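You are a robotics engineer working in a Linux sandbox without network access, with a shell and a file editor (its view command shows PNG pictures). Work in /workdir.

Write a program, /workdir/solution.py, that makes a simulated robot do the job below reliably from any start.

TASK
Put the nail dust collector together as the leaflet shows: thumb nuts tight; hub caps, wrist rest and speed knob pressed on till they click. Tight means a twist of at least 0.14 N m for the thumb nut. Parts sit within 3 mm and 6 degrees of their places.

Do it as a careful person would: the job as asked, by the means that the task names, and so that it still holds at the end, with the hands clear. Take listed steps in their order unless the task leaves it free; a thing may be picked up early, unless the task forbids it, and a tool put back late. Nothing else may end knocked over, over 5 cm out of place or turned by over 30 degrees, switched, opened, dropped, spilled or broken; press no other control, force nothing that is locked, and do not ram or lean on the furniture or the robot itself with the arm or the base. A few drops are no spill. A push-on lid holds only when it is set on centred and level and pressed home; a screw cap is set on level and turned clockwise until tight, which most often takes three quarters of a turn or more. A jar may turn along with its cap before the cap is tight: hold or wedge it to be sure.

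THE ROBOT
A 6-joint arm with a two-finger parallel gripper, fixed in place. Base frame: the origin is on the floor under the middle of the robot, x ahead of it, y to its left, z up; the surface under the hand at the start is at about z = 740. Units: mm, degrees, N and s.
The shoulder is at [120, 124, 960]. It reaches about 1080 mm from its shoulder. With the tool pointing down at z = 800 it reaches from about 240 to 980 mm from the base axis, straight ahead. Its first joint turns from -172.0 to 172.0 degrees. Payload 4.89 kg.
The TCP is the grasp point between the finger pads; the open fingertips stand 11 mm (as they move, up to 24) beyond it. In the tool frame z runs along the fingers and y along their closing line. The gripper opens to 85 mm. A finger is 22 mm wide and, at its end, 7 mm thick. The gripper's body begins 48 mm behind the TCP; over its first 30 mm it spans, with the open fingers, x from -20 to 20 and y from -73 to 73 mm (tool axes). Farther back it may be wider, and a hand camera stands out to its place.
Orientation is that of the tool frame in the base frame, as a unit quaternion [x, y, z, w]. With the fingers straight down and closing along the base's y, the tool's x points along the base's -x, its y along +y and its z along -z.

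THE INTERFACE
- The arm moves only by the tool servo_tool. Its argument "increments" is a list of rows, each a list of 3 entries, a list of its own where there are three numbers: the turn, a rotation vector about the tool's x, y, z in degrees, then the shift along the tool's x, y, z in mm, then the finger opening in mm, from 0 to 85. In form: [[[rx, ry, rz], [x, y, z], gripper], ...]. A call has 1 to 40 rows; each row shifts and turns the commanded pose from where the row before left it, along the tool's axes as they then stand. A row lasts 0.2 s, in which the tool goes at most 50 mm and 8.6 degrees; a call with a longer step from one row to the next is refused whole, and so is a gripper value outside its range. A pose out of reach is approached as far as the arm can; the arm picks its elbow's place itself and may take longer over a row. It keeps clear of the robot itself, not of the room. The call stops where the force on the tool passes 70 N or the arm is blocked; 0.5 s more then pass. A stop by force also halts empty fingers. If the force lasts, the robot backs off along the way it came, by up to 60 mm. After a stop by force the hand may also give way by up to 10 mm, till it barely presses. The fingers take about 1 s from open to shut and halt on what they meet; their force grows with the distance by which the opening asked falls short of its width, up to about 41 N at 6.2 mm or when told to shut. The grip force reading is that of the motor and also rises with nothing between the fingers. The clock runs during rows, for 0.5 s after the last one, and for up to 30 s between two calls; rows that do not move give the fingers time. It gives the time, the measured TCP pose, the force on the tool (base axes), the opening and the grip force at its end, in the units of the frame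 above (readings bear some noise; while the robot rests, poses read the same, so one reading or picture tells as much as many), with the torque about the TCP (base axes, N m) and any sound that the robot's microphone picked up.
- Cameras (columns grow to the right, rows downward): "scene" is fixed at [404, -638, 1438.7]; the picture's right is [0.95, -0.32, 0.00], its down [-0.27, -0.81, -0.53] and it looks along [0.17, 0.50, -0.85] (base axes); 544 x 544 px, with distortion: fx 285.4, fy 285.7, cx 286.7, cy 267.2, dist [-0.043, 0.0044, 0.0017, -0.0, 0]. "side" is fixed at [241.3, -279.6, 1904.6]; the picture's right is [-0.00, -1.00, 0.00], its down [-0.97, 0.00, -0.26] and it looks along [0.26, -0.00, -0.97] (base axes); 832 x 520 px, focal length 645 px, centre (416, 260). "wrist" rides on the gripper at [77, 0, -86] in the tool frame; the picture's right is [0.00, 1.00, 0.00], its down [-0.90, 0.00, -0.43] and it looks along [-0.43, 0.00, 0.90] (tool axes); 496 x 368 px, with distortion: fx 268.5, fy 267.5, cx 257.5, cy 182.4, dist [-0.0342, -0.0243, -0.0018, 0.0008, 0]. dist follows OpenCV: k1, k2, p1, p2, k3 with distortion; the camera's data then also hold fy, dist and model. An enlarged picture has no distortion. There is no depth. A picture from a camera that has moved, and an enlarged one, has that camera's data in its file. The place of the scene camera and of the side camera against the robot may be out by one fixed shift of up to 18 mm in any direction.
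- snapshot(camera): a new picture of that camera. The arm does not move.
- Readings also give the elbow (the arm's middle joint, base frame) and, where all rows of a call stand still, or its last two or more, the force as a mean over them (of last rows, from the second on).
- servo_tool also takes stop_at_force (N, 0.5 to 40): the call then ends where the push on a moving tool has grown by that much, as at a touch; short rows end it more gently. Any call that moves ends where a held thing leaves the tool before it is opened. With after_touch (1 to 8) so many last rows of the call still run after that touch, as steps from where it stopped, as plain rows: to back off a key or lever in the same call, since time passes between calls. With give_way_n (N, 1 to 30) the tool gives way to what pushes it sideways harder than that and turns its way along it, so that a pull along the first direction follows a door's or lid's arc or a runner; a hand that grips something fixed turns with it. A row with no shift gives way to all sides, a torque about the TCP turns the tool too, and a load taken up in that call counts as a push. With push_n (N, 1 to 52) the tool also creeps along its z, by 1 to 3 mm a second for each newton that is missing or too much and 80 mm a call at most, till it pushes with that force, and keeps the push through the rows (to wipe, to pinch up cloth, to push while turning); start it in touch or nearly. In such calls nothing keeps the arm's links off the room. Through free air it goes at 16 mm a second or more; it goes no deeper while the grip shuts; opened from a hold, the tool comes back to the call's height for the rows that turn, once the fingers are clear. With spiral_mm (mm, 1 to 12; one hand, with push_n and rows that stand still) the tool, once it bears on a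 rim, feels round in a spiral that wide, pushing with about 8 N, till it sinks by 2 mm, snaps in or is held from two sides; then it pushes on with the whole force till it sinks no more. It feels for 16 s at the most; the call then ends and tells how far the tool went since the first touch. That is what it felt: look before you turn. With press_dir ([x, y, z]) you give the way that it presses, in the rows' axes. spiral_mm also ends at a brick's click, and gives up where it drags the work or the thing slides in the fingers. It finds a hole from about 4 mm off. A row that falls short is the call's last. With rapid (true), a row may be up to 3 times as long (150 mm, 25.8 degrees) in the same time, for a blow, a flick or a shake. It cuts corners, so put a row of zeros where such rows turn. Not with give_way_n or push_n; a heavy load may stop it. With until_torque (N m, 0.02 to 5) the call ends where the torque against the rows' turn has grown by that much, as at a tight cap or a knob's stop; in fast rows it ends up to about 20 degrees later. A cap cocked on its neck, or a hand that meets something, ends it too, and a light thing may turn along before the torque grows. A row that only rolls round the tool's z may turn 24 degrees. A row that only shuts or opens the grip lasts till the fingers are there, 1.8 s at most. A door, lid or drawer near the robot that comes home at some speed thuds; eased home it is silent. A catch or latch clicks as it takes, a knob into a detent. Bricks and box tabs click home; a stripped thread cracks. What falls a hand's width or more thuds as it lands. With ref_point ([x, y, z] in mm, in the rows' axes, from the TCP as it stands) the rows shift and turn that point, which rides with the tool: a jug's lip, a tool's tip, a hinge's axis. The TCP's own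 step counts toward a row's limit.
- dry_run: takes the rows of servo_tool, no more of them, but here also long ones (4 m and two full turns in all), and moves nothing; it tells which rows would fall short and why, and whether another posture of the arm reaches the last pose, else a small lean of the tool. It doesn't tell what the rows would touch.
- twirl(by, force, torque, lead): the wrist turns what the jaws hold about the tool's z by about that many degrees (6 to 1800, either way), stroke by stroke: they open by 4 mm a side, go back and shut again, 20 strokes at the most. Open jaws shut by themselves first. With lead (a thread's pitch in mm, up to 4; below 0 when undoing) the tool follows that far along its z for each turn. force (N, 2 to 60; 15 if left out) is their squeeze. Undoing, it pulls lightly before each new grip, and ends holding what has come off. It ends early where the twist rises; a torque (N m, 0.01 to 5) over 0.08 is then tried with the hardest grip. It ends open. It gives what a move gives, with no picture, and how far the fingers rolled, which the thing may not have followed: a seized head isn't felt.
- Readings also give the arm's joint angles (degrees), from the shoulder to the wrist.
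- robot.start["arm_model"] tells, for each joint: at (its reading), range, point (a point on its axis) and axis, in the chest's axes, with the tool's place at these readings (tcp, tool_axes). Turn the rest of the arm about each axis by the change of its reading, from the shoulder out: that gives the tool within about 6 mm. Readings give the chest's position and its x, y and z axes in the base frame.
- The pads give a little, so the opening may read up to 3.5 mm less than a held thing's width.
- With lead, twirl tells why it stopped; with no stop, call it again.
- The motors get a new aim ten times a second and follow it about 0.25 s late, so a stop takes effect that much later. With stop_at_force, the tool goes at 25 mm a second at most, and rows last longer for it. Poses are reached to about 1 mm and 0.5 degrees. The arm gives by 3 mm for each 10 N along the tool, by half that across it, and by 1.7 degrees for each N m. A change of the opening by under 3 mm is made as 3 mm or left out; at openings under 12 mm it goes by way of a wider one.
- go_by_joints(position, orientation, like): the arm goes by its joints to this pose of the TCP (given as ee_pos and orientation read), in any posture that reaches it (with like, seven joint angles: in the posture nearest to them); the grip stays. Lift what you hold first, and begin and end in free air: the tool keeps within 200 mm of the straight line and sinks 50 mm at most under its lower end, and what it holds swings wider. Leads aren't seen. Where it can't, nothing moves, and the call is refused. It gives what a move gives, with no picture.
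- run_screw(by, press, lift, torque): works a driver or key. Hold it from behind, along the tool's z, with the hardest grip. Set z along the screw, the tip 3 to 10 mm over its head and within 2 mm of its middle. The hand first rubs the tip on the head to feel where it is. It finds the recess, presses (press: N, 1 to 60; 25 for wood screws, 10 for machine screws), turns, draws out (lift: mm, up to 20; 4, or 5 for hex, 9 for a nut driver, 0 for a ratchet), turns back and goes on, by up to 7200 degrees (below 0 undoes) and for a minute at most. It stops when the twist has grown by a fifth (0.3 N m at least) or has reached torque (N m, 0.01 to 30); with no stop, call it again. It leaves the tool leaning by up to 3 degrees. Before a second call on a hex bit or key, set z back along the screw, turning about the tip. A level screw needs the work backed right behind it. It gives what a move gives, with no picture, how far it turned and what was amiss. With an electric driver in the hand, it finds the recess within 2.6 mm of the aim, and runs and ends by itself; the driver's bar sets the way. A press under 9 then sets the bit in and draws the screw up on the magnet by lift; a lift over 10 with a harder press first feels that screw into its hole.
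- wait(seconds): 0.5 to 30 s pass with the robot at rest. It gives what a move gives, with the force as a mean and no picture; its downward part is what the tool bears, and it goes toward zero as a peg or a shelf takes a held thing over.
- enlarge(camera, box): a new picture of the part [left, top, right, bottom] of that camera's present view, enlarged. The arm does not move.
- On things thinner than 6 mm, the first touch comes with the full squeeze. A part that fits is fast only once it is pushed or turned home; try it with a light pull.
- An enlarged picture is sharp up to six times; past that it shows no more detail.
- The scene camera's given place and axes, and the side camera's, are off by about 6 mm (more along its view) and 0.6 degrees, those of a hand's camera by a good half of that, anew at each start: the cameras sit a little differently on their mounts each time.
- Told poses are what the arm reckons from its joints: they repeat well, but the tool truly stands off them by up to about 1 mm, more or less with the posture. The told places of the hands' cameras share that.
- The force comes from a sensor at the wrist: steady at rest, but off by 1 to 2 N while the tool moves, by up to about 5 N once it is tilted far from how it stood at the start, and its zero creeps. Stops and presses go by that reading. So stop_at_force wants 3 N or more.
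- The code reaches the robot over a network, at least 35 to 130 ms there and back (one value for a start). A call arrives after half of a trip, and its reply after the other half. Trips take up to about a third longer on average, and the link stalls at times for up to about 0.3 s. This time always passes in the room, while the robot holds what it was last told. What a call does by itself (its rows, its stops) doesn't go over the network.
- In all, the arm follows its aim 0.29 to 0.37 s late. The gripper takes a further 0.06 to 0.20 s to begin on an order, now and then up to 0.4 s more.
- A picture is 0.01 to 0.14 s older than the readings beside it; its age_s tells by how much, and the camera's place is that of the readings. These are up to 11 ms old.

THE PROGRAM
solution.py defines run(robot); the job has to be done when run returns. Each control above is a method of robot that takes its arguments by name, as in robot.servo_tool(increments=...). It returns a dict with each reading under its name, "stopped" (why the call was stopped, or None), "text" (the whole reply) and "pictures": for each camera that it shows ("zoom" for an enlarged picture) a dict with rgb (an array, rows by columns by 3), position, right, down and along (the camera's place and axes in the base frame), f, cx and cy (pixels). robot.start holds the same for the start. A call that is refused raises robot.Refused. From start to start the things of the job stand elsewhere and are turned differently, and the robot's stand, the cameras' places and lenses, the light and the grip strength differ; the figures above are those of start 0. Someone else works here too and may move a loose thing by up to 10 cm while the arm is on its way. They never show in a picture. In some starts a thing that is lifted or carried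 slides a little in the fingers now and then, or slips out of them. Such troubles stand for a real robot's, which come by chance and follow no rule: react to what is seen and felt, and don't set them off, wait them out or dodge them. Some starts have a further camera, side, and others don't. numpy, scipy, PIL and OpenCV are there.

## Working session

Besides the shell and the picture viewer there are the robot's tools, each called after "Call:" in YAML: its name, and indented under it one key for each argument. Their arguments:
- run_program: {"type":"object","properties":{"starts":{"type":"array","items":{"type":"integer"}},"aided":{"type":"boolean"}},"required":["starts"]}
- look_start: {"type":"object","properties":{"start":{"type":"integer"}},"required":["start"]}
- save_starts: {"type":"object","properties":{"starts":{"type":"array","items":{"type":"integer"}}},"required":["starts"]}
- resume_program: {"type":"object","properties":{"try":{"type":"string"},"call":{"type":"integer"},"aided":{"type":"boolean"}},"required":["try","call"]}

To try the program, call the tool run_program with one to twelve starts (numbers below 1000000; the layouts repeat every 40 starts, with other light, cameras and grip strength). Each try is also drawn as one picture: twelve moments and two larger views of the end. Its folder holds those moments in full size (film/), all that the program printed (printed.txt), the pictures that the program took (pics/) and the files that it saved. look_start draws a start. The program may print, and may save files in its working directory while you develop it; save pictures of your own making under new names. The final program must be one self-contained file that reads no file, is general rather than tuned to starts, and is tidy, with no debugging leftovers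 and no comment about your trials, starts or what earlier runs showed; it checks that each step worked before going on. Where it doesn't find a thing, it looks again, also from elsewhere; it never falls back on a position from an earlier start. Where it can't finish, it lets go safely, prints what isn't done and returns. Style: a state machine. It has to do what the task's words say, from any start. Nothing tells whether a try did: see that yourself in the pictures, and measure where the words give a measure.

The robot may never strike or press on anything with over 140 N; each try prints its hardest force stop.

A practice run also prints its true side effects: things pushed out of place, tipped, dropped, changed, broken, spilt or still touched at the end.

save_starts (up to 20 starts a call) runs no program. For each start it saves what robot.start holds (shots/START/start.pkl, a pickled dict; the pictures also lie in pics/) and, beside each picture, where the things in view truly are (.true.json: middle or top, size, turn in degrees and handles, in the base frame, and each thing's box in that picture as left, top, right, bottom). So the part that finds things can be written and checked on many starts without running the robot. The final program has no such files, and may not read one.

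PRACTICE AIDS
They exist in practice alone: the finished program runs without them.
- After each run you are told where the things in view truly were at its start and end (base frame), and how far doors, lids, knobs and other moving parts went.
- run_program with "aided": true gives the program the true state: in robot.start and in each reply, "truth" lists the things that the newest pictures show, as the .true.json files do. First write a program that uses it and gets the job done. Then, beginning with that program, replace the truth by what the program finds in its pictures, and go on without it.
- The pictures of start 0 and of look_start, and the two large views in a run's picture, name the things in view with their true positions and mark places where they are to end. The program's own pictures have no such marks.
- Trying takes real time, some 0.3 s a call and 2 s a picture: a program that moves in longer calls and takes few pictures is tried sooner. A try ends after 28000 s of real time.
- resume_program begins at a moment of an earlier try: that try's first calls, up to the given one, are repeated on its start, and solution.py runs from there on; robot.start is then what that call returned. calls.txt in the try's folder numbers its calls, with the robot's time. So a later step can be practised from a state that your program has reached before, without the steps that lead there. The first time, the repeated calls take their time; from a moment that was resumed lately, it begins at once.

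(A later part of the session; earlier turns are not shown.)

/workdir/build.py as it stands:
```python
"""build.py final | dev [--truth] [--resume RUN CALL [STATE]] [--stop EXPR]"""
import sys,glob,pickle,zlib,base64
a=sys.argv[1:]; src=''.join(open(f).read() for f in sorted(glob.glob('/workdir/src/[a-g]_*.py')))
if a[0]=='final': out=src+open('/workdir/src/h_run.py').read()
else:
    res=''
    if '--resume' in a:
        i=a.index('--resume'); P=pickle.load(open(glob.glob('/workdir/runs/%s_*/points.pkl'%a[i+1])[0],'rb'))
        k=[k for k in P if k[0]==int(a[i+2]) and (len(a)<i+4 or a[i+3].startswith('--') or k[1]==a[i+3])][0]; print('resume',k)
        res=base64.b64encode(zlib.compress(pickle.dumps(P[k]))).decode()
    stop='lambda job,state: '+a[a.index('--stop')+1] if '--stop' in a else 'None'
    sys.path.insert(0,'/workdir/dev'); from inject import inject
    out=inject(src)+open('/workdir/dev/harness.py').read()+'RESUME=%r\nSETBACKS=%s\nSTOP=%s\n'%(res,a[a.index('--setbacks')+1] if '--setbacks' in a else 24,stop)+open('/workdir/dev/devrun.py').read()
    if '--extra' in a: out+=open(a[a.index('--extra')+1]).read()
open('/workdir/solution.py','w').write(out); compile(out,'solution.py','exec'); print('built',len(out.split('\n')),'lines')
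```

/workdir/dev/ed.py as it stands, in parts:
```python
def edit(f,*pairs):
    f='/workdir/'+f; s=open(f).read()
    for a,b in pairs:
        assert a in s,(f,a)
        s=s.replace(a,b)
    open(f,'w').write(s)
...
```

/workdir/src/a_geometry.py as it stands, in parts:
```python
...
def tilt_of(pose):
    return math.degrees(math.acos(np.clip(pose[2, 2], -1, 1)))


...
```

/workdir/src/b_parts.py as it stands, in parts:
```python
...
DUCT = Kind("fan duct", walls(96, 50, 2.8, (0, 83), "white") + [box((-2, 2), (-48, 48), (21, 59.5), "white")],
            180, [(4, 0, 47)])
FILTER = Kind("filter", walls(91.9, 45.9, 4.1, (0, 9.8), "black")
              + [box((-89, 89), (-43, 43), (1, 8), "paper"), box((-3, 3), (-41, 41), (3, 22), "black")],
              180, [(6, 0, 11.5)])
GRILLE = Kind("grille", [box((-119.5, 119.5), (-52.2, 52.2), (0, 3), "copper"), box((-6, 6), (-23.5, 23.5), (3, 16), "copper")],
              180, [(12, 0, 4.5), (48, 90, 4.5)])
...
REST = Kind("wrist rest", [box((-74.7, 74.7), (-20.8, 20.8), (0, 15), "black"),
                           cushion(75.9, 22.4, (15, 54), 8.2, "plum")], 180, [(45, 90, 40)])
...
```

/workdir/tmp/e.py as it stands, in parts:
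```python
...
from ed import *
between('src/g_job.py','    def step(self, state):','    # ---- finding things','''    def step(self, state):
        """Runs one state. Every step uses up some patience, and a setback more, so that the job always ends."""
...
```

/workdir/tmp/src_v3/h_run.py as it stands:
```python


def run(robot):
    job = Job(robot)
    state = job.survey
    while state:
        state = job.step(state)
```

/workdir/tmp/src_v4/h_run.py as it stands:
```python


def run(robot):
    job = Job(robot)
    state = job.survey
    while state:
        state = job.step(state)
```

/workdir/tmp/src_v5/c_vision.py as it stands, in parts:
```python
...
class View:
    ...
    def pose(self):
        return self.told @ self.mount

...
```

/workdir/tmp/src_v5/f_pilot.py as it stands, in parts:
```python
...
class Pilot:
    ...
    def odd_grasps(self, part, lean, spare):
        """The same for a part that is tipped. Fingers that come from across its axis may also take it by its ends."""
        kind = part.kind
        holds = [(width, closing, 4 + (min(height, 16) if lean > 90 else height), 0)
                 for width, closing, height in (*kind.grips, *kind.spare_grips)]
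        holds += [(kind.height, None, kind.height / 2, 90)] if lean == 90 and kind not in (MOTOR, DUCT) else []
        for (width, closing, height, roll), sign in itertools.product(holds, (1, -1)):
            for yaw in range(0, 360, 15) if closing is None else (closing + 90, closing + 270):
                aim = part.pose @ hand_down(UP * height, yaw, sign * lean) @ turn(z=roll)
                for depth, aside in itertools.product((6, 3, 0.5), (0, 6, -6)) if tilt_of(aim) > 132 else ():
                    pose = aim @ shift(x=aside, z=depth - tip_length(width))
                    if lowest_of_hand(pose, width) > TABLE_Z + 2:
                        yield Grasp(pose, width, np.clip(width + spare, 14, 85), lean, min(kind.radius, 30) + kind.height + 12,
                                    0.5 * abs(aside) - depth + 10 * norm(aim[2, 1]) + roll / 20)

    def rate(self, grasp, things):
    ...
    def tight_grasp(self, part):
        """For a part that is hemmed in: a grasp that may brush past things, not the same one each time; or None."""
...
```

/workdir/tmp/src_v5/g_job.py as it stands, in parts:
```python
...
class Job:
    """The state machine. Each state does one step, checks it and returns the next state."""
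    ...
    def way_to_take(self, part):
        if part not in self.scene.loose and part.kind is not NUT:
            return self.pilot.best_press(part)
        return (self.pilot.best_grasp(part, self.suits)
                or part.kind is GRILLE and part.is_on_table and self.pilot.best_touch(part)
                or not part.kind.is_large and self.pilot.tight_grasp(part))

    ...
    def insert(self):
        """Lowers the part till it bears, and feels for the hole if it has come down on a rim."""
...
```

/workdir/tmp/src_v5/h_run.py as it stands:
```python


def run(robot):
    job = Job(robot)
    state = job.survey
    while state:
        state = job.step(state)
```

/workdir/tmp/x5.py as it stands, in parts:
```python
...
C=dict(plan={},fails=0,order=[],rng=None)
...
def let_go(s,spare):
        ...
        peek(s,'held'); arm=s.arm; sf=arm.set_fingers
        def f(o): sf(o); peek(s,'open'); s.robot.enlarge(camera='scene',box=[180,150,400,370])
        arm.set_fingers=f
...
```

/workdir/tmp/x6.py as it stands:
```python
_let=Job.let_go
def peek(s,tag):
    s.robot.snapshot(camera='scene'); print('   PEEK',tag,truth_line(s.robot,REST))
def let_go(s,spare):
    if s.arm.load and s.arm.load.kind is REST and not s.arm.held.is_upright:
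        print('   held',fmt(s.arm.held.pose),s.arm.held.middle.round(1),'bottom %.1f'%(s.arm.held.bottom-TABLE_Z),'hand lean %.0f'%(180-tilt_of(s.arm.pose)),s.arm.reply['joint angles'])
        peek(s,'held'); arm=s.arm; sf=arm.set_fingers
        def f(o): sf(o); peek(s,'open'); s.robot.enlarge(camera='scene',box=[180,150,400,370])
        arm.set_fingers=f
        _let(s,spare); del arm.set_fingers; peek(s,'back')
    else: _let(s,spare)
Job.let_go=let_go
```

Call:
run_program:
  starts: [39,31,20,24]
  aided: true

```text
start 39: the program ran to its end; ended at 798 s after 270 calls; force stops 0; side effects: dust pad on the floor; picture: runs/027_start39/film.png
truly, at the start (base frame, mm): dust collector base middle [620.0, -337.0, 794.0], turned -89.0 degrees; fan motor middle [491.0, -407.0, 766.0], turned -70.0 degrees; fan rotor middle [513.0, -604.0, 749.0], turned 176.0 degrees; fan motor middle [428.0, -283.0, 766.0], turned -108.0 degrees; fan rotor middle [458.0, -737.0, 749.0], turned -119.0 degrees; fan duct middle [683.0, -50.0, 781.0], turned 87.0 degrees; pleated filter middle [522.0, -101.0, 751.0], turned 96.0 degrees; grille middle [749.0, -668.0, 748.0], turned -5.0 degrees; hub cap middle [798.0, -424.0, 746.0], turned -29.0 degrees; hub cap middle [506.0, -527.0, 746.0], turned -27.0 degrees; thumb nut middle [802.0, -288.0, 746.0], turned 176.0 degrees; thumb nut middle [420.0, -346.0, 746.0], turned 26.0 degrees; thumb nut middle [787.0, -339.0, 746.0], turned 168.0 degrees; thumb nut middle [594.0, -565.0, 746.0], turned 38.0 degrees; wrist rest middle [393.0, -125.0, 767.0], turned 108.0 degrees; speed knob middle [663.0, -514.0, 748.0], turned 71.0 degrees
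truly, at the end (base frame, mm): dust collector base middle [620.0, -337.0, 794.0], turned -89.0 degrees; fan motor middle [492.0, -407.0, 766.0], turned -70.0 degrees; fan rotor middle [513.0, -604.0, 749.0], turned 176.0 degrees; fan motor middle [428.0, -283.0, 766.0], turned -108.0 degrees; fan rotor middle [458.0, -737.0, 749.0], turned -119.0 degrees; fan duct middle [683.0, -50.0, 781.0], turned 87.0 degrees; pleated filter middle [526.0, -100.0, 751.0], turned 95.0 degrees; grille middle [749.0, -668.0, 748.0], turned -5.0 degrees; hub cap middle [798.0, -424.0, 746.0], turned -29.0 degrees; hub cap middle [506.0, -528.0, 746.0], turned -27.0 degrees; thumb nut middle [802.0, -288.0, 746.0], turned 176.0 degrees; thumb nut middle [420.0, -346.0, 746.0], turned 26.0 degrees; thumb nut middle [787.0, -339.0, 746.0], turned 168.0 degrees; thumb nut middle [594.0, -565.0, 746.0], turned 38.0 degrees; wrist rest middle [-412.0, -178.0, 22.0], turned 148.0 degrees; speed knob middle [663.0, -514.0, 748.0], turned 71.0 degrees
END #270 report left 0 setbacks 1

start 31: the program ran to its end; ended at 807 s after 265 calls; force stops 0; side effects: none; picture: runs/027_start31/film.png
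truly, at the start (base frame, mm): dust collector base middle [576.0, -421.0, 794.0], turned -177.0 degrees; fan motor middle [507.0, -252.0, 766.0], turned -33.0 degrees; fan rotor middle [497.0, -595.0, 749.0], turned -80.0 degrees; fan motor middle [324.0, -146.0, 766.0], turned -26.0 degrees; fan rotor middle [421.0, -747.0, 749.0], turned -135.0 degrees; fan duct middle [632.0, -85.0, 781.0], turned -90.0 degrees; pleated filter middle [509.0, -80.0, 751.0], turned -92.0 degrees; grille middle [650.0, -686.0, 748.0], turned -81.0 degrees; hub cap middle [590.0, -262.0, 746.0], turned -77.0 degrees; hub cap middle [351.0, -280.0, 746.0], turned 173.0 degrees; thumb nut middle [726.0, -86.0, 746.0], turned 106.0 degrees; thumb nut middle [693.0, -263.0, 746.0], turned 113.0 degrees; thumb nut middle [733.0, -367.0, 746.0], turned 171.0 degrees; thumb nut middle [380.0, -524.0, 746.0], turned 35.0 degrees; wrist rest middle [402.0, -158.0, 767.0], turned -87.0 degrees; speed knob middle [412.0, -578.0, 748.0], turned 144.0 degrees
truly, at the end (base frame, mm): dust collector base middle [579.0, -433.0, 794.0], turned -171.0 degrees; fan motor middle [507.0, -252.0, 766.0], turned -33.0 degrees; fan rotor middle [497.0, -595.0, 749.0], turned -80.0 degrees; fan motor middle [324.0, -146.0, 766.0], turned -26.0 degrees; fan rotor middle [421.0, -747.0, 749.0], turned -135.0 degrees; fan duct middle [632.0, -85.0, 781.0], turned -90.0 degrees; pleated filter middle [509.0, -80.0, 751.0], turned -92.0 degrees; grille middle [650.0, -686.0, 748.0], turned -81.0 degrees; hub cap middle [590.0, -262.0, 746.0], turned -77.0 degrees; hub cap middle [350.0, -280.0, 746.0], turned 175.0 degrees; thumb nut middle [726.0, -86.0, 746.0], turned 106.0 degrees; thumb nut middle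 [693.0, -263.0, 746.0], turned 113.0 degrees; thumb nut middle [733.0, -367.0, 746.0], turned 171.0 degrees; thumb nut middle [380.0, -524.0, 746.0], turned 35.0 degrees; wrist rest middle [412.0, -371.0, 762.0], turned -79.0 degrees; speed knob middle [412.0, -578.0, 748.0], turned 144.0 degrees
END #265 search left 1 setbacks 2

start 20: the program ran to its end; ended at 240 s after 85 calls; force stops 0; side effects: none; picture: runs/027_start20/film.png
truly, at the start (base frame, mm): dust collector base middle [626.0, -393.0, 794.0], turned -91.0 degrees; fan motor middle [425.0, -194.0, 766.0], turned -159.0 degrees; fan rotor middle [517.0, -841.0, 749.0], turned -175.0 degrees; fan motor middle [467.0, -389.0, 766.0], turned 165.0 degrees; fan rotor middle [495.0, -627.0, 749.0], turned -1.0 degrees; fan duct middle [725.0, -33.0, 781.0], turned 95.0 degrees; pleated filter middle [593.0, -110.0, 751.0], turned -91.0 degrees; grille middle [748.0, -718.0, 748.0], turned -90.0 degrees; hub cap middle [600.0, -643.0, 746.0], turned -165.0 degrees; hub cap middle [544.0, -701.0, 746.0], turned -91.0 degrees; thumb nut middle [814.0, -432.0, 746.0], turned -170.0 degrees; thumb nut middle [749.0, -466.0, 746.0], turned -22.0 degrees; thumb nut middle [763.0, -370.0, 746.0], turned -64.0 degrees; thumb nut middle [813.0, -558.0, 746.0], turned -140.0 degrees; wrist rest middle [494.0, -165.0, 767.0], turned -94.0 degrees; speed knob middle [584.0, -577.0, 748.0], turned -149.0 degrees
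truly, at the end (base frame, mm): dust collector base middle [626.0, -393.0, 794.0], turned -91.0 degrees; fan motor middle [425.0, -194.0, 766.0], turned -159.0 degrees; fan rotor middle [517.0, -841.0, 749.0], turned -175.0 degrees; fan motor middle [467.0, -389.0, 766.0], turned 165.0 degrees; fan rotor middle [495.0, -627.0, 749.0], turned -1.0 degrees; fan duct middle [725.0, -33.0, 781.0], turned 95.0 degrees; pleated filter middle [593.0, -110.0, 751.0], turned -91.0 degrees; grille middle [748.0, -718.0, 748.0], turned -90.0 degrees; hub cap middle [600.0, -643.0, 746.0], turned -165.0 degrees; hub cap middle [544.0, -701.0, 746.0], turned -91.0 degrees; thumb nut middle [814.0, -432.0, 746.0], turned -170.0 degrees; thumb nut middle [749.0, -466.0, 746.0], turned -22.0 degrees; thumb nut middle [763.0, -370.0, 746.0], turned -64.0 degrees; thumb nut middle [813.0, -558.0, 746.0], turned -140.0 degrees; wrist rest middle [566.0, -366.0, 801.0], turned 89.0 degrees; speed knob middle [584.0, -577.0, 748.0], turned -149.0 degrees
END #85 report left 0 setbacks 1

start 24: the program ran to its end; ended at 256 s after 99 calls; force stops 0; side effects: none; picture: runs/027_start24/film.png
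truly, at the start (base frame, mm): dust collector base middle [681.0, -283.0, 794.0], turned -108.0 degrees; fan motor middle [851.0, -453.0, 766.0], turned 17.0 degrees; fan rotor middle [602.0, -525.0, 749.0], turned -86.0 degrees; fan motor middle [481.0, -245.0, 766.0], turned -42.0 degrees; fan rotor middle [574.0, -679.0, 749.0], turned -129.0 degrees; fan duct middle [879.0, 35.0, 781.0], turned 178.0 degrees; pleated filter middle [670.0, 87.0, 751.0], turned 74.0 degrees; grille middle [792.0, -624.0, 748.0], turned 96.0 degrees; hub cap middle [512.0, -536.0, 746.0], turned -76.0 degrees; hub cap middle [669.0, -672.0, 746.0], turned -109.0 degrees; thumb nut middle [879.0, -238.0, 746.0], turned 69.0 degrees; thumb nut middle [868.0, -184.0, 746.0], turned 145.0 degrees; thumb nut middle [904.0, -594.0, 746.0], turned 76.0 degrees; thumb nut middle [495.0, -346.0, 746.0], turned 67.0 degrees; wrist rest middle [531.0, -12.0, 767.0], turned -81.0 degrees; speed knob middle [486.0, -440.0, 748.0], turned -164.0 degrees
truly, at the end (base frame, mm): dust collector base middle [681.0, -283.0, 794.0], turned -108.0 degrees; fan motor middle [851.0, -453.0, 766.0], turned 17.0 degrees; fan rotor middle [602.0, -525.0, 749.0], turned -86.0 degrees; fan motor middle [481.0, -245.0, 766.0], turned -42.0 degrees; fan rotor middle [574.0, -679.0, 749.0], turned -129.0 degrees; fan duct middle [879.0, 35.0, 781.0], turned 178.0 degrees; pleated filter middle [673.0, 87.0, 751.0], turned 75.0 degrees; grille middle [792.0, -624.0, 748.0], turned 96.0 degrees; hub cap middle [512.0, -536.0, 746.0], turned -76.0 degrees; hub cap middle [669.0, -672.0, 746.0], turned -109.0 degrees; thumb nut middle [879.0, -238.0, 746.0], turned 69.0 degrees; thumb nut middle [868.0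, -184.0, 746.0], turned 145.0 degrees; thumb nut middle [904.0, -594.0, 746.0], turned 76.0 degrees; thumb nut middle [495.0, -346.0, 746.0], turned 67.0 degrees; wrist rest middle [631.0, -240.0, 801.0], turned -108.0 degrees; speed knob middle [486.0, -440.0, 748.0], turned -164.0 degrees
END #99 report left 0 setbacks 1
```

```bash
cd /workdir && for s in 39 31 20 24; do echo == $s; awk '/CHAOS flip wrist/{f=1} f' runs/027_start$s/log.txt | grep -v -E "^   (fit|stock)" | cut -c1-200 | grep -v -E "^#[0-9]+ (choose|locate|lift|pick|recover|search)" | grep -v "be seen" | head -32; done
```

```text
== 39
CHAOS flip wrist rest
carry: tumbled
   settle0 wrist rest n=5 at [ 420. -102.  777.] -> tilt 90 z -0 true tilt 90 err [0.2 0.7 0.2] 89:0.71/0.86 89:0.71/0.86 89:0.70/0.86 22s
   grasp lean 90 width 54 open 72 flaw -1.4 hand lean 45
   #68 servo_tool {'stop_at_force': 6} z=772.2 F=[0.6, -0.1, -1.0] T=[-0.01, 0.07, -0.06] gap=72.0 stop= {}
#70 set_down wrist rest t=220 real=202  lean 90
   #73 servo_tool {'stop_at_force': 4} z=793.7 F=[-0.9, 1.3, 0.7] T=[-0.14, 0.04, -0.34] gap=54.4 stop=row 13: TOUCH {'h': -10.6}
   held (387.4 -130.5 763.4 yaw 96.7 tilt 19.4) [ 393.3 -123.7  788.9] bottom 1.1 hand lean 70 [-82.2, 25.8, 0.0, 139.6, 103.3, 45.7, 110.2]
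   PEEK held ['wrist rest c=[393.0, -122.0, 788.0] yaw=-83.0 tilt=20']
   PEEK open ['wrist rest c=[394.0, -127.0, 784.0] yaw=-84.0 tilt=21']
   PEEK back ['wrist rest c=[379.0, -200.0, 762.0] yaw=-115.0 tilt=90']
   settle1 wrist rest n=5 at [ 381. -200.  767.] -> tilt 90 z 0 true tilt 90 err [-0.3  1.2  0.6] 89:0.68/0.80 89:0.64/0.80 89:0.63/0.80 18s
   grasp lean 90 width 54 open 72 flaw -1.5 hand lean 45
   #103 servo_tool {'stop_at_force': 6} z=773.3 F=[-0.4, -0.7, -1.5] T=[0.03, 0.02, 0.05] gap=72.4 stop= {}
#105 set_down wrist rest t=326 real=276  lean 90
   #107 servo_tool {'stop_at_force': 4} z=793.1 F=[-0.2, 0.5, 1.2] T=[-0.24, -0.19, -0.15] gap=54.0 stop= {'h': -11.4}
   held (391.9 -475.8 762.6 yaw 105.6 tilt 19.3) [ 399.9 -479.9  788.1] bottom 0.3 hand lean 71 [-91.4, 58.3, 0.0, 130.4, 240.0, 32.2, 55.7]
   PEEK held ['wrist rest c=[401.0, -481.0, 788.0] yaw=-75.0 tilt=19']
   PEEK open ['wrist rest c=[450.0, -459.0, 762.0] yaw=-69.0 tilt=90']
   PEEK back ['wrist rest c=[450.0, -459.0, 762.0] yaw=-69.0 tilt=90']
   settle2 wrist rest n=6 at [ 451. -457.  777.] -> tilt 90 z -0 true tilt 90 err [-0.2  1.5  0.4] 89:0.65/0.84 89:0.65/0.84 89:0.65/0.84 19s
   grasp lean 90 width 54 open 72 flaw -1.4 hand lean 45
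   #142 servo_tool {'stop_at_force': 6} z=772.5 F=[-1.9, 0.5, -0.1] T=[-0.06, -0.2, -0.14] gap=72.4 stop= {}
#144 set_down wrist rest t=436 real=362  lean 90
   #146 servo_tool {'stop_at_force': 4} z=795.8 F=[-1.0, 0.9, -0.5] T=[-0.11, -0.01, -0.29] gap=55.6 stop=row 11: TOUCH {'h': -8.6}
   held (395.0 -487.5 765.4 yaw 101.0 tilt 19.5) [ 400.4 -480.3  790.8] bottom 3.1 hand lean 70 [-84.6, 53.4, 0.0, 75.2, 64.4, 51.6, -73.0]
   PEEK held ['wrist rest c=[404.0, -480.0, 790.0] yaw=-82.0 tilt=22']
   PEEK open ['wrist rest c=[445.0, -489.0, 766.0] yaw=-90.0 tilt=81']
   PEEK back ['wrist rest c=[445.0, -489.0, 766.0] yaw=-90.0 tilt=81']
   settle3 wrist rest n=6 at [ 448. -492.  779.] -> tilt 81 z 1 true tilt 81 err [0.2 1.  0. ] 80:0.68/0.80 80:0.67/0.80 80:0.67/0.80 27s
   grasp lean 90 width 54 open 72 flaw 0.1 hand lean 31
   #181 servo_tool {'stop_at_force': 6} z=778.6 F=[0.5, 0.2, -1.7] T=[-0.08, 0.06, -0.04] gap=72.4 stop= {}
== 31
CHAOS flip wrist rest
carry: tumbled
   settle0 wrist rest n=6 at [ 400. -397.  777.] -> tilt 91 z 1 true tilt 90 err [ 0.  -0.4  1.4] 90:0.76/0.86 90:0.75/0.86 90:0.75/0.86 30s
   grasp lean 90 width 54 open 72 flaw -1.4 hand lean 45
   #68 servo_tool {'stop_at_force': 6} z=773.7 F=[-1.0, 0.8, 0.3] T=[-0.08, -0.11, 0.04] gap=72.1 stop= {}
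#70 set_down wrist rest t=218 real=211  lean 90
   #72 servo_tool {'stop_at_force': 4} z=812.0 F=[-1.8, -1.8, 6.0] T=[-0.46, 0.17, -0.12] gap=55.1 stop=row 3: TOUCH {'h': 7.7}
   held (394.5 -406.7 781.7 yaw 97.7 tilt 19.6) [ 400.1 -399.6  807.1] bottom 18.8 hand lean 70 [-84.8, 43.1, 0.0, 94.1, 73.8, 49.1, 107.9]
   PEEK held ['wrist rest c=[403.0, -401.0, 807.0] yaw=-28.0 tilt=20']
   PEEK open ['wrist rest c=[405.0, -379.0, 783.0] yaw=-43.0 tilt=75']
   PEEK back ['wrist rest c=[405.0, -379.0, 783.0] yaw=-43.0 tilt=75']
   settle1 wrist rest n=6 at [ 409. -377.  767.] -> tilt 76 z 2 true tilt 75 err [-0.1 -1.   1.3] 75:0.82/0.79 75:0.81/0.79 75:0.81/0.79 24s
   grasp lean 90 width 54 open 72 flaw 1.0 hand lean 44
   #107 servo_tool {'stop_at_force': 6} z=794.5 F=[-1.1, -1.7, 1.8] T=[0.24, 0.03, 0.15] gap=72.1 stop= {}
   #109 servo_tool {'stop_at_force': 15} z=917.5 F=[-0.7, -1.7, 0.7] T=[0.22, 0.03, 0.14] gap=54.0 stop= {'h': 126.6}
#109 set_down wrist rest t=336 real=301  lean 90
   #112 servo_tool {'stop_at_force': 4} z=805.1 F=[-2.3, -1.7, 2.6] T=[0.17, 0.28, 0.25] gap=54.0 stop= {'h': 0.7}
   held (371.0 -378.3 774.7 yaw 106.1 tilt 20.1) [ 380.1 -380.2  800.1] bottom 15.9 hand lean 70 [-98.8, 47.3, 0.0, 147.6, 205.5, 20.3, -168.8]
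   PEEK held ['wrist rest c=[381.0, -379.0, 800.0] yaw=-74.0 tilt=20']
   PEEK open ['wrist rest c=[400.0, -363.0, 762.0] yaw=-75.0 tilt=90']
   PEEK back ['wrist rest c=[404.0, -360.0, 762.0] yaw=-78.0 tilt=90']
   settle2 wrist rest n=6 at [ 402. -361.  772.] -> tilt 90 z 1 true tilt 90 err [-0.3 -0.6  1.4] 89:0.65/0.83 89:0.64/0.83 89:0.64/0.83 25s
   grasp lean 90 width 54 open 72 flaw 1.6 hand lean 30
   #148 servo_tool {'stop_at_force': 6} z=773.7 F=[-0.2, 0.7, -0.1] T=[-0.1, -0.04, -0.01] gap=72.1 stop= {}
#150 set_down wrist rest t=463 real=406  lean 90
   #152 servo_tool {'stop_at_force': 4} z=790.8 F=[-1.6, -2.0, 3.7] T=[0.1, 0.34, 0.24] gap=54.0 stop=row 13: TOUCH {'h': -13.8}
   held (371.1 -378.6 760.2 yaw 109.4 tilt 19.8) [ 380.2 -379.9  785.6] bottom 1.9 hand lean 70 [-99.1, 46.1, 0.0, 146.8, 192.9, 19.8, -0.5]
   PEEK held ['wrist rest c=[384.0, -377.0, 784.0] yaw=-70.0 tilt=20']
   PEEK open ['wrist rest c=[387.0, -373.0, 782.0] yaw=-69.0 tilt=29']
   PEEK back ['wrist rest c=[356.0, -367.0, 792.0] yaw=-65.0 tilt=38']
   settle3 wrist rest n=6 at [ 380. -350.  767.] -> tilt 90 z 2 true tilt 88 err [-0.3 -0.8  0.6] 89:0.69/0.80 89:0.68/0.80 89:0.67/0.80 30s
   grasp lean 90 width 54 open 72 flaw -1.5 hand lean 25
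== 20
CHAOS flip wrist rest
carry: tumbled
   settle0 wrist rest n=6 at [ 545. -172.  767.] -> tilt 0 z 10 true tilt 0 err [-0.8  0.3 -0.2] 0:0.82/0.96 0:0.82/0.96 0:0.82/0.96 32s
   grasp lean 0 width 45 open 63 flaw 0.0 hand lean 0
   #69 servo_tool {'stop_at_force': 6} z=812.0 F=[-0.1, 0.2, 0.6] T=[-0.02, -0.01, -0.02] gap=62.9 stop= {}
#72 carry wrist rest t=215 real=200  
#73 align wrist rest t=220 real=203  
#75 insert wrist rest t=220 real=205  
   #77 servo_tool {'stop_at_force': 5} z=853.3 F=[0.0, 0.0, -0.3] T=[0.0, 0.0, 0.02] gap=44.7 stop= {'h': 16.8}
   #78 servo_tool {'stop_at_force': 5} z=837.3 F=[0.1, 0.0, 1.3] T=[0.0, 0.09, 0.01] gap=44.7 stop=row 15: TOUCH {'h': 0.8}
#78 press wrist rest t=229 real=210 height 0.8 
   #79 servo_tool {'push_n': 30} z=835.9 F=[-5.6, 6.0, 29.8] T=[0.16, 0.18, 0.01] gap=44.7 stop= {'heard': 'snap', 'h': -0.6}
   #80 servo_tool {'push_n': 4} z=835.9 F=[-0.9, 0.8, 3.1] T=[-0.05, -0.02, 0.01] gap=44.7 stop= {'h': -0.6}
#80 release wrist rest t=234 real=214 height -0.6 
#82 check wrist rest t=238 real=215  
#84 finish  t=238 real=217  
#85 report  t=240 real=218  
The dust collector is put together.
== 24
CHAOS flip wrist rest
carry: tumbled
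   settle0 wrist rest n=6 at [526.  68. 767.] -> tilt 0 z 0 true tilt 0 err [ 1.  -0.2  0. ] 1:0.79/0.98 1:0.79/0.98 89:0.32/0.65 17s
   grasp lean 0 width 45 open 63 flaw 0.0 hand lean 0
   #79 servo_tool {'stop_at_force': 6} z=801.3 F=[0.0, -0.1, -0.3] T=[0.01, -0.02, 0.0] gap=62.8 stop= {}
#82 carry wrist rest t=222 real=201  
#83 align wrist rest t=226 real=204  
#85 insert wrist rest t=226 real=206  
   #87 servo_tool {'stop_at_force': 5} z=851.0 F=[0.1, 0.0, -0.6] T=[0.0, 0.03, 0.0] gap=44.9 stop= {'h': 16.4}
   #88 servo_tool {'stop_at_force': 5} z=846.7 F=[-0.3, 0.1, -0.3] T=[0.04, -0.01, 0.0] gap=44.9 stop=row 7: TOUCH {'h': 12.1}
   #89 servo_tool {'push_n': 10} z=846.3 F=[-2.4, 4.2, 9.7] T=[0.09, 0.21, -0.14] gap=44.9 stop= {'h': 11.7}
   #90 servo_tool {'push_n': 4} z=846.3 F=[-1.3, 3.4, 3.1] T=[0.04, 0.16, -0.12] gap=44.9 stop= {'h': 11.7}
   #91 servo_tool {'push_n': 10, 'spiral_mm': 4} z=836.8 F=[0.4, 0.3, 0.0] T=[0.0, 0.05, 0.01] gap=44.9 stop=row 10: it sank and bears again, or is held from two sides {'the tool went since the first 
   #92 servo_tool {'push_n': 4} z=836.8 F=[-0.6, 0.8, 4.7] T=[0.01, 0.06, 0.01] gap=44.9 stop= {'h': 2.2}
#92 press wrist rest t=244 real=218 height 2.2 
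   #93 servo_tool {'push_n': 30} z=835.5 F=[-7.1, 7.2, 29.5] T=[0.12, 0.26, -0.04] gap=44.9 stop= {'heard': 'snap', 'h': 0.9}
   #94 servo_tool {'push_n': 4} z=835.5 F=[-2.2, 3.6, 5.1] T=[-0.01, 0.01, -0.05] gap=44.9 stop= {'h': 0.9}
#94 release wrist rest t=248 real=221 height 0.9 
#96 check wrist rest t=253 real=223  
#98 finish  t=253 real=224  
#99 report  t=256 real=225  
The dust collector is put together.
```

```bash
cd /workdir && python - <<'E'
import sys; sys.path.insert(0,'/workdir/dev')
from ed import *
edit('src/f_pilot.py',('''        """The same for a part that is tipped. Fingers that come from across its axis may also take it by its ends."""
''','''        """The same for a part that is tipped. Fingers that come from across its axis may also take it by its ends.

        The wrist rest is then taken squarely and with the very tips, which have to come out from under it later.
        """
'''),('''                for depth, aside in itertools.product((6, 3, 0.5), (0, 6, -6)) if tilt_of(aim) > 132 else ():
''','''                depths, flaw = (6, 3, 0.5), 10 * norm(aim[2, 1]) + roll / 20
                if roll and kind is REST:
                    depths, flaw = (-7,), flaw + 40 * norm(aim[:3, 2] @ part.pose[:3, 0])
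                for depth, aside in itertools.product(depths, (0, 6, -6)) if tilt_of(aim) > 132 else ():
'''),('''                                    0.5 * abs(aside) - depth + 10 * norm(aim[2, 1]) + roll / 20)
''','''                                    flaw + 0.5 * abs(aside) - depth)
'''))
edit('src/g_job.py',("or not part.kind.is_large and self.pilot.tight_grasp(part))","or part.kind not in (DUCT, FILTER, GRILLE) and self.pilot.tight_grasp(part))"))
E
cat >> tmp/x6.py <<'E'
_c2=Job.carry
def carry(s):
    again=C['plan'].get(id(s.seat)); C['n']=C.get('n',0)+1
    try: return _c2(s)
    finally:
        C['fails']=0
        if again and C['n']<4: C['plan'][id(s.seat)]=again
Job.carry=carry
E
sed -i "s/; s.robot.enlarge(camera='scene',box=\[180,150,400,370\])//" tmp/x6.py
(cat tmp/chaos.py tmp/x6.py; echo "PLAN=lambda rng:[(14,'flip')]"; echo "REAL=650") > tmp/x5.py; python build.py dev --extra tmp/x5.py
```

```text
built 2165 lines
```

Call:
run_program:
  starts: [39,31,6,11]
  aided: true

```text
start 39: the program ran to its end; ended at 625 s after 214 calls; force stops 0; side effects: none; picture: runs/028_start39/film.png
truly, at the start (base frame, mm): dust collector base middle [620.0, -337.0, 794.0], turned -89.0 degrees; fan motor middle [491.0, -407.0, 766.0], turned -70.0 degrees; fan rotor middle [513.0, -604.0, 749.0], turned 176.0 degrees; fan motor middle [428.0, -283.0, 766.0], turned -108.0 degrees; fan rotor middle [458.0, -737.0, 749.0], turned -119.0 degrees; fan duct middle [683.0, -50.0, 781.0], turned 87.0 degrees; pleated filter middle [522.0, -101.0, 751.0], turned 96.0 degrees; grille middle [749.0, -668.0, 748.0], turned -5.0 degrees; hub cap middle [798.0, -424.0, 746.0], turned -29.0 degrees; hub cap middle [506.0, -527.0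, 746.0], turned -27.0 degrees; thumb nut middle [802.0, -288.0, 746.0], turned 176.0 degrees; thumb nut middle [420.0, -346.0, 746.0], turned 26.0 degrees; thumb nut middle [787.0, -339.0, 746.0], turned 168.0 degrees; thumb nut middle [594.0, -565.0, 746.0], turned 38.0 degrees; wrist rest middle [393.0, -125.0, 767.0], turned 108.0 degrees; speed knob middle [663.0, -514.0, 748.0], turned 71.0 degrees
truly, at the end (base frame, mm): dust collector base middle [620.0, -337.0, 794.0], turned -89.0 degrees; fan motor middle [491.0, -407.0, 766.0], turned -70.0 degrees; fan rotor middle [513.0, -604.0, 749.0], turned 176.0 degrees; fan motor middle [428.0, -283.0, 766.0], turned -108.0 degrees; fan rotor middle [458.0, -737.0, 749.0], turned -119.0 degrees; fan duct middle [683.0, -50.0, 781.0], turned 87.0 degrees; pleated filter middle [526.0, -100.0, 751.0], turned 95.0 degrees; grille middle [749.0, -668.0, 748.0], turned -5.0 degrees; hub cap middle [798.0, -424.0, 746.0], turned -29.0 degrees; hub cap middle [506.0, -527.0, 746.0], turned -27.0 degrees; thumb nut middle [802.0, -288.0, 746.0], turned 176.0 degrees; thumb nut middle [420.0, -341.0, 746.0], turned 26.0 degrees; thumb nut middle [787.0, -339.0, 746.0], turned 168.0 degrees; thumb nut middle [594.0, -565.0, 746.0], turned 38.0 degrees; wrist rest middle [408.0, -459.0, 767.0], turned 90.0 degrees; speed knob middle [663.0, -514.0, 748.0], turned 71.0 degrees
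CRASH                               ~~~~~~~~~~~~~~~~~~~~~~~~^~~~~~~
ValueError: matmul: Input operand 1 does not have enough dimensions (has 0, gufunc core with signature (n?,k),(k,m?)->(n?,m?) requires 1)

CRASH                               ~~~~~~~~~~~~~~~~~~~~~~~~^~~~~~~
ValueError: matmul: Input operand 1 does not have enough dimensions (has 0, gufunc core with signature (n?,k),(k,m?)->(n?,m?) requires 1)

END #214 choose left 1 setbacks 5

start 31: the program ran to its end; ended at 602 s after 208 calls; force stops 0; side effects: none; picture: runs/028_start31/film.png
truly, at the start (base frame, mm): dust collector base middle [576.0, -421.0, 794.0], turned -177.0 degrees; fan motor middle [507.0, -252.0, 766.0], turned -33.0 degrees; fan rotor middle [497.0, -595.0, 749.0], turned -80.0 degrees; fan motor middle [324.0, -146.0, 766.0], turned -26.0 degrees; fan rotor middle [421.0, -747.0, 749.0], turned -135.0 degrees; fan duct middle [632.0, -85.0, 781.0], turned -90.0 degrees; pleated filter middle [509.0, -80.0, 751.0], turned -92.0 degrees; grille middle [650.0, -686.0, 748.0], turned -81.0 degrees; hub cap middle [590.0, -262.0, 746.0], turned -77.0 degrees; hub cap middle [351.0, -280.0, 746.0], turned 173.0 degrees; thumb nut middle [726.0, -86.0, 746.0], turned 106.0 degrees; thumb nut middle [693.0, -263.0, 746.0], turned 113.0 degrees; thumb nut middle [733.0, -367.0, 746.0], turned 171.0 degrees; thumb nut middle [380.0, -524.0, 746.0], turned 35.0 degrees; wrist rest middle [402.0, -158.0, 767.0], turned -87.0 degrees; speed knob middle [412.0, -578.0, 748.0], turned 144.0 degrees
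truly, at the end (base frame, mm): dust collector base middle [576.0, -421.0, 794.0], turned -177.0 degrees; fan motor middle [507.0, -252.0, 766.0], turned -33.0 degrees; fan rotor middle [497.0, -595.0, 749.0], turned -80.0 degrees; fan motor middle [324.0, -146.0, 766.0], turned -26.0 degrees; fan rotor middle [421.0, -747.0, 749.0], turned -135.0 degrees; fan duct middle [632.0, -85.0, 781.0], turned -90.0 degrees; pleated filter middle [509.0, -80.0, 751.0], turned -92.0 degrees; grille middle [650.0, -686.0, 748.0], turned -81.0 degrees; hub cap middle [590.0, -262.0, 746.0], turned -77.0 degrees; hub cap middle [351.0, -280.0, 746.0], turned 173.0 degrees; thumb nut middle [726.0, -86.0, 746.0], turned 106.0 degrees; thumb nut middle [693.0, -263.0, 746.0], turned 113.0 degrees; thumb nut middle [733.0, -367.0, 746.0], turned 171.0 degrees; thumb nut middle [380.0, -524.0, 746.0], turned 35.0 degrees; wrist rest middle [597.0, -359.0, 801.0], turned 4.0 degrees; speed knob middle [412.0, -578.0, 748.0], turned 144.0 degrees
CRASH                               ~~~~~~~~~~~~~~~~~~~~~~~~^~~~~~~
ValueError: matmul: Input operand 1 does not have enough dimensions (has 0, gufunc core with signature (n?,k),(k,m?)->(n?,m?) requires 1)

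CRASH                               ~~~~~~~~~~~~~~~~~~~~~~~~^~~~~~~
ValueError: matmul: Input operand 1 does not have enough dimensions (has 0, gufunc core with signature (n?,k),(k,m?)->(n?,m?) requires 1)

END #208 report left 0 setbacks 4

start 6: the program ran to its end; ended at 613 s after 233 calls; force stops 0; side effects: none; picture: runs/028_start6/film.png
truly, at the start (base frame, mm): dust collector base middle [696.0, -386.0, 794.0], turned -93.0 degrees; fan motor middle [498.0, -495.0, 766.0], turned 138.0 degrees; fan rotor middle [662.0, -565.0, 749.0], turned -90.0 degrees; fan motor middle [557.0, -350.0, 766.0], turned -60.0 degrees; fan rotor middle [593.0, -750.0, 749.0], turned 139.0 degrees; fan duct middle [833.0, -40.0, 781.0], turned -107.0 degrees; pleated filter middle [673.0, -95.0, 751.0], turned 75.0 degrees; grille middle [791.0, -698.0, 748.0], turned -92.0 degrees; hub cap middle [539.0, -261.0, 746.0], turned -94.0 degrees; hub cap middle [836.0, -454.0, 746.0], turned 129.0 degrees; thumb nut middle [828.0, -358.0, 746.0], turned -42.0 degrees; thumb nut middle [501.0, -386.0, 746.0], turned 114.0 degrees; thumb nut middle [840.0, -181.0, 746.0], turned 140.0 degrees; thumb nut middle [524.0, -590.0, 746.0], turned -112.0 degrees; wrist rest middle [536.0, -75.0, 767.0], turned 94.0 degrees; speed knob middle [579.0, -579.0, 748.0], turned 70.0 degrees
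truly, at the end (base frame, mm): dust collector base middle [696.0, -386.0, 794.0], turned -93.0 degrees; fan motor middle [498.0, -495.0, 766.0], turned 138.0 degrees; fan rotor middle [662.0, -565.0, 749.0], turned -90.0 degrees; fan motor middle [557.0, -350.0, 766.0], turned -60.0 degrees; fan rotor middle [593.0, -750.0, 749.0], turned 139.0 degrees; fan duct middle [833.0, -40.0, 781.0], turned -107.0 degrees; pleated filter middle [675.0, -95.0, 751.0], turned 74.0 degrees; grille middle [791.0, -698.0, 748.0], turned -92.0 degrees; hub cap middle [539.0, -261.0, 746.0], turned -94.0 degrees; hub cap middle [836.0, -454.0, 746.0], turned 129.0 degrees; thumb nut middle [828.0, -358.0, 746.0], turned -42.0 degrees; thumb nut middle [501.0, -386.0, 746.0], turned 114.0 degrees; thumb nut middle [840.0, -181.0, 746.0], turned 140.0 degrees; thumb nut middle [524.0, -590.0, 746.0], turned -112.0 degrees; wrist rest middle [637.0, -358.0, 801.0], turned -93.0 degrees; speed knob middle [579.0, -579.0, 748.0], turned 70.0 degrees
END #233 report left 0 setbacks 5

start 11: the program ran to its end; ended at 625 s after 216 calls; force stops 0; side effects: none; picture: runs/028_start11/film.png
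truly, at the start (base frame, mm): dust collector base middle [614.0, -301.0, 794.0], turned -94.0 degrees; fan motor middle [465.0, -545.0, 766.0], turned -81.0 degrees; fan rotor middle [559.0, -509.0, 749.0], turned -87.0 degrees; fan motor middle [674.0, -474.0, 766.0], turned -162.0 degrees; fan rotor middle [485.0, -704.0, 749.0], turned 28.0 degrees; fan duct middle [733.0, -23.0, 781.0], turned -66.0 degrees; pleated filter middle [581.0, -19.0, 751.0], turned -91.0 degrees; grille middle [820.0, -675.0, 748.0], turned -161.0 degrees; hub cap middle [668.0, -537.0, 746.0], turned 155.0 degrees; hub cap middle [463.0, -606.0, 746.0], turned 16.0 degrees; thumb nut middle [459.0, -192.0, 746.0], turned -40.0 degrees; thumb nut middle [791.0, -358.0, 746.0], turned 23.0 degrees; thumb nut middle [799.0, -429.0, 746.0], turned 121.0 degrees; thumb nut middle [646.0, -590.0, 746.0], turned 74.0 degrees; wrist rest middle [410.0, -35.0, 767.0], turned -77.0 degrees; speed knob middle [389.0, -307.0, 748.0], turned 18.0 degrees
truly, at the end (base frame, mm): dust collector base middle [614.0, -301.0, 794.0], turned -94.0 degrees; fan motor middle [465.0, -545.0, 766.0], turned -81.0 degrees; fan rotor middle [559.0, -509.0, 749.0], turned -87.0 degrees; fan motor middle [674.0, -474.0, 766.0], turned -162.0 degrees; fan rotor middle [485.0, -704.0, 749.0], turned 28.0 degrees; fan duct middle [733.0, -23.0, 781.0], turned -66.0 degrees; pleated filter middle [581.0, -19.0, 751.0], turned -91.0 degrees; grille middle [820.0, -675.0, 748.0], turned -161.0 degrees; hub cap middle [668.0, -537.0, 746.0], turned 155.0 degrees; hub cap middle [463.0, -606.0, 746.0], turned 16.0 degrees; thumb nut middle [459.0, -192.0, 746.0], turned -40.0 degrees; thumb nut middle [791.0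, -358.0, 746.0], turned 23.0 degrees; thumb nut middle [799.0, -429.0, 746.0], turned 121.0 degrees; thumb nut middle [646.0, -590.0, 746.0], turned 74.0 degrees; wrist rest middle [444.0, -427.0, 767.0], turned 119.0 degrees; speed knob middle [389.0, -307.0, 748.0], turned 18.0 degrees
CRASH                               ~~~~~~~~~~~~~~~~~~~~~~~~^~~~~~~
ValueError: matmul: Input operand 1 does not have enough dimensions (has 0, gufunc core with signature (n?,k),(k,m?)->(n?,m?) requires 1)

CRASH                               ~~~~~~~~~~~~~~~~~~~~~~~~^~~~~~~
ValueError: matmul: Input operand 1 does not have enough dimensions (has 0, gufunc core with signature (n?,k),(k,m?)->(n?,m?) requires 1)

END #216 pick left 1 setbacks 5
```

```bash
cd /workdir && for s in 39 31 6 11; do echo == $s; awk '/CHAOS flip wrist/{f=1} f' runs/028_start$s/log.txt | grep -E "CHAOS|settle|grasp lean|held|PEEK|^[a-z_]+:|limit" | grep -v "be seen" | sed -e "s/wrist rest//" | cut -c1-150 | head -36; done
```

```text
== 39
CHAOS flip 
carry: tumbled
   settle0  n=5 at [ 421. -106.  776.] -> tilt 90 z -1 true tilt 90 err [ 0.2  0.7 -0. ] 89:0.75/0.86 89:0.75/0.86 100:0.59/0.89 25s
   grasp lean 90 width 54 open 72 flaw 11.5 hand lean 0
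CHAOS flip 
carry: matmul: Input operand 1 does not have enough dimensions (has 0, gufunc core with signature (n?,k),(k,m?)->(n?,m?) requires 1)
   held (431.2 -462.6 753.1 yaw 107.2 tilt 19.9) [ 440.  -460.   778.4] bottom 5.7 hand lean 70 [-89.6, 40.9, 0.0, 111.7, 114.0, 25.9, 138.8]
   PEEK held [' c=[440.0, -459.0, 779.0] yaw=-73.0 tilt=20']
   PEEK open [' c=[438.0, -460.0, 773.0] yaw=-73.0 tilt=23']
   PEEK back [' c=[423.0, -464.0, 767.0] yaw=-72.0 tilt=0']
   settle1  n=6 at [ 423. -463.  767.] -> tilt 0 z 0 true tilt 0 err [-0.2  0.6  0. ] 0:0.83/0.94 0:0.83/0.94 90:0.38/0.72 18s
   grasp lean 38 width 45 open 63 flaw 0.0 hand lean 38
CHAOS flip 
carry: tumbled
   settle2  n=6 at [ 409. -381.  769.] -> tilt 90 z -0 true tilt 90 err [21.6  5.1  0.5] 90:0.47/0.73 90:0.46/0.73 90:0.46/0.72 27s
   grasp lean 90 width 54 open 72 flaw 11.6 hand lean 0
CHAOS flip 
carry: matmul: Input operand 1 does not have enough dimensions (has 0, gufunc core with signature (n?,k),(k,m?)->(n?,m?) requires 1)
   #149 servo_tool {} z=850.2 F=[0.3, 0.1, -1.0] T=[-0.01, 0.03, 0.0] gap=44.4 stop=row 8: the held thing left the tool {'h': 49.3}
recover: the  slipped out of the fingers
   settle3  n=6 at [ 421. -410.  779.] -> tilt 90 z -0 true tilt 90 err [-0.1  1.4  0.5] 90:0.65/0.79 90:0.65/0.79 96:0.56/0.79 22s
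   grasp lean 90 width 54 open 72 flaw 11.5 hand lean 0
   held (411.0 -460.1 753.7 yaw 90.8 tilt 20.3) [ 420.3 -459.9  779. ] bottom 6.3 hand lean 70 [-93.4, 42.0, 0.0, 127.1, 157.4, 20.4, 167.5]
   PEEK held [' c=[425.0, -459.0, 778.0] yaw=91.0 tilt=20']
   PEEK open [' c=[422.0, -459.0, 773.0] yaw=91.0 tilt=19']
   PEEK back [' c=[408.0, -459.0, 767.0] yaw=90.0 tilt=0']
   settle4  n=6 at [ 408. -458.  767.] -> tilt 0 z 0 true tilt 0 err [-0.1  0.8  0. ] 0:0.90/0.94 1:0.80/0.94 94:0.38/0.70 12s
== 31
CHAOS flip 
carry: tumbled
   settle0  n=6 at [ 404. -395.  778.] -> tilt 91 z 1 true tilt 90 err [ 0.6 -0.7  1.1] 90:0.72/0.86 90:0.71/0.86 90:0.70/0.86 32s
   grasp lean 90 width 54 open 72 flaw 11.6 hand lean 1
CHAOS flip 
carry: matmul: Input operand 1 does not have enough dimensions (has 0, gufunc core with signature (n?,k),(k,m?)->(n?,m?) requires 1)
   held (390.9 -383.8 752.5 yaw 107.2 tilt 20.2) [ 399.8 -381.   777.8] bottom 5.3 hand lean 70 [-94.6, 34.5, 0.0, 125.3, 114.6, 29.4, 130.8]
   PEEK held [' c=[401.0, -381.0, 777.0] yaw=-73.0 tilt=20']
   PEEK open [' c=[399.0, -381.0, 773.0] yaw=-73.0 tilt=22']
   PEEK back [' c=[384.0, -386.0, 767.0] yaw=-71.0 tilt=0']
   settle1  n=6 at [ 383. -387.  767.] -> tilt 0 z 0 true tilt 0 err [-0.8 -0.6  0. ] 0:0.85/0.94 0:0.85/0.94 89:0.39/0.71 13s
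   grasp lean 38 width 45 open 63 flaw 0.0 hand lean 38
CHAOS flip 
carry: tumbled
   settle2  n=6 at [ 400. -397.  779.] -> tilt 90 z 1 true tilt 90 err [ 0.3 -0.7  1.3] 90:0.76/0.86 90:0.76/0.86 90:0.76/0.86 28s
   grasp lean 90 width 54 open 72 flaw 11.6 hand lean 0
CHAOS flip 
carry: matmul: Input operand 1 does not have enough dimensions (has 0, gufunc core with signature (n?,k),(k,m?)->(n?,m?) requires 1)
   held (390.8 -403.4 754.1 yaw 107.3 tilt 20.1) [ 399.7 -400.6  779.5] bottom 6.8 hand lean 70 [-94.3, 35.7, 0.0, 121.9, 111.9, 29.2, 130.4]
   PEEK held [' c=[401.0, -401.0, 779.0] yaw=-73.0 tilt=20']
   PEEK open [' c=[400.0, -401.0, 773.0] yaw=-73.0 tilt=23']
   PEEK back [' c=[383.0, -406.0, 767.0] yaw=-74.0 tilt=0']
   settle3  n=6 at [ 383. -407.  767.] -> tilt 0 z 0 true tilt 0 err [-0.4 -1.   0. ] 0:0.86/0.94 0:0.86/0.94 89:0.39/0.71 13s
   grasp lean 0 width 45 open 63 flaw 0.0 hand lean 0
   #200 servo_tool {'push_n': 10, 'spiral_mm': 4} z=837.6 F=[0.2, 0.4, 1.8] T=[-0.09, 0.08, -0.01] gap=44.8 stop=row 10: it sank and bears again, or i
== 6
CHAOS flip 
carry: tumbled
   settle0  n=6 at [536.  -1. 767.] -> tilt 0 z 0 true tilt 0 err [ 0.3 -0.2  0. ] 1:0.87/0.97 1:0.87/0.97 89:0.32/0.65 10s
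   grasp lean 38 width 45 open 63 flaw 0.0 hand lean 38
CHAOS flip 
carry: tumbled
   settle1  n=6 at [578.  26. 767.] -> tilt 0 z 0 true tilt 0 err [0.8 0.4 0. ] 0:0.78/0.97 0:0.78/0.97 92:0.34/0.68 15s
   grasp lean 38 width 45 open 63 flaw 0.0 hand lean 38
CHAOS flip 
carry: tumbled
   settle2  n=6 at [479.  25. 767.] -> tilt 0 z 0 true tilt 0 err [0.1 0.7 0. ] 0:0.80/0.96 0:0.80/0.96 73:0.28/0.83 13s
   grasp lean 38 width 45 open 63 flaw 0.0 hand lean 38
pick: the fingers met something on their way to the 
   settle3  n=6 at [522. -25. 767.] -> tilt 0 z 0 true tilt 0 err [0.7 0.2 0. ] 0:0.83/0.96 0:0.83/0.96 84:0.36/0.77 19s
   grasp lean 38 width 45 open 63 flaw 0.0 hand lean 38
CHAOS flip 
carry: tumbled
   settle4  n=6 at [461. -13. 767.] -> tilt 0 z 0 true tilt 0 err [0.4 0.4 0. ] 0:0.81/0.96 0:0.81/0.96 90:0.33/0.72 16s
   grasp lean 0 width 45 open 63 flaw 0.0 hand lean 0
== 11
CHAOS flip 
carry: tumbled
   settle0  n=6 at [ 466. -377.  776.] -> tilt 91 z -0 true tilt 90 err [ 1.4 -1.   0.4] 90:0.70/0.88 91:0.68/0.88 90:0.68/0.88 33s
   grasp lean 90 width 54 open 72 flaw 11.6 hand lean 1
pick: the fingers met something on their way to the 
   settle1  n=6 at [ 449. -309.  781.] -> tilt 90 z -0 true tilt 90 err [ 1.2 -0.7  0.4] 90:0.70/0.87 90:0.69/0.87 90:0.69/0.87 22s
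   grasp lean 90 width 54 open 72 flaw 11.6 hand lean 0
CHAOS flip 
carry: matmul: Input operand 1 does not have enough dimensions (has 0, gufunc core with signature (n?,k),(k,m?)->(n?,m?) requires 1)
   held (453.8 -426.2 753.1 yaw 136.9 tilt 20.1) [ 460.2 -419.5  778.4] bottom 5.8 hand lean 70 [-81.4, 47.9, 0.0, 89.2, 77.6, 42.7, 113.3]
   PEEK held [' c=[460.0, -420.0, 779.0] yaw=-43.0 tilt=20']
   PEEK open [' c=[463.0, -418.0, 773.0] yaw=-42.0 tilt=19']
   PEEK back [' c=[453.0, -428.0, 767.0] yaw=-41.0 tilt=0']
   settle2  n=6 at [ 454. -429.  767.] -> tilt 0 z 0 true tilt 0 err [ 0.5 -1.2  0. ] 0:0.81/0.96 0:0.80/0.96 88:0.32/0.70 13s
   grasp lean 38 width 45 open 63 flaw 0.0 hand lean 38
CHAOS flip 
carry: tumbled
   settle3  n=6 at [ 470. -421.  775.] -> tilt 90 z -0 true tilt 90 err [ 0.3 -0.1  0.2] 90:0.67/0.87 90:0.67/0.87 90:0.67/0.87 21s
   grasp lean 90 width 54 open 72 flaw 11.6 hand lean 0
CHAOS flip 
carry: matmul: Input operand 1 does not have enough dimensions (has 0, gufunc core with signature (n?,k),(k,m?)->(n?,m?) requires 1)
   held (451.4 -424.1 753.4 yaw 114.6 tilt 19.8) [ 459.6 -420.1  778.8] bottom 5.9 hand lean 70 [-86.2, 40.2, 0.0, 111.0, 107.0, 28.5, 131.5]
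   PEEK held [' c=[459.0, -420.0, 779.0] yaw=120.0 tilt=21']
   PEEK open [' c=[460.0, -419.0, 773.0] yaw=118.0 tilt=22']
   PEEK back [' c=[444.0, -427.0, 767.0] yaw=119.0 tilt=0']
   settle4  n=6 at [ 445. -427.  767.] -> tilt 0 z 0 true tilt 0 err [ 0.9 -0.6  0. ] 0:0.80/0.94 0:0.79/0.94 89:0.34/0.70 15s
```

```bash
cd /workdir && rm -rf tmp/src_v6 && cp -r src tmp/src_v6 && python build.py dev
```

```text
built 2067 lines
```

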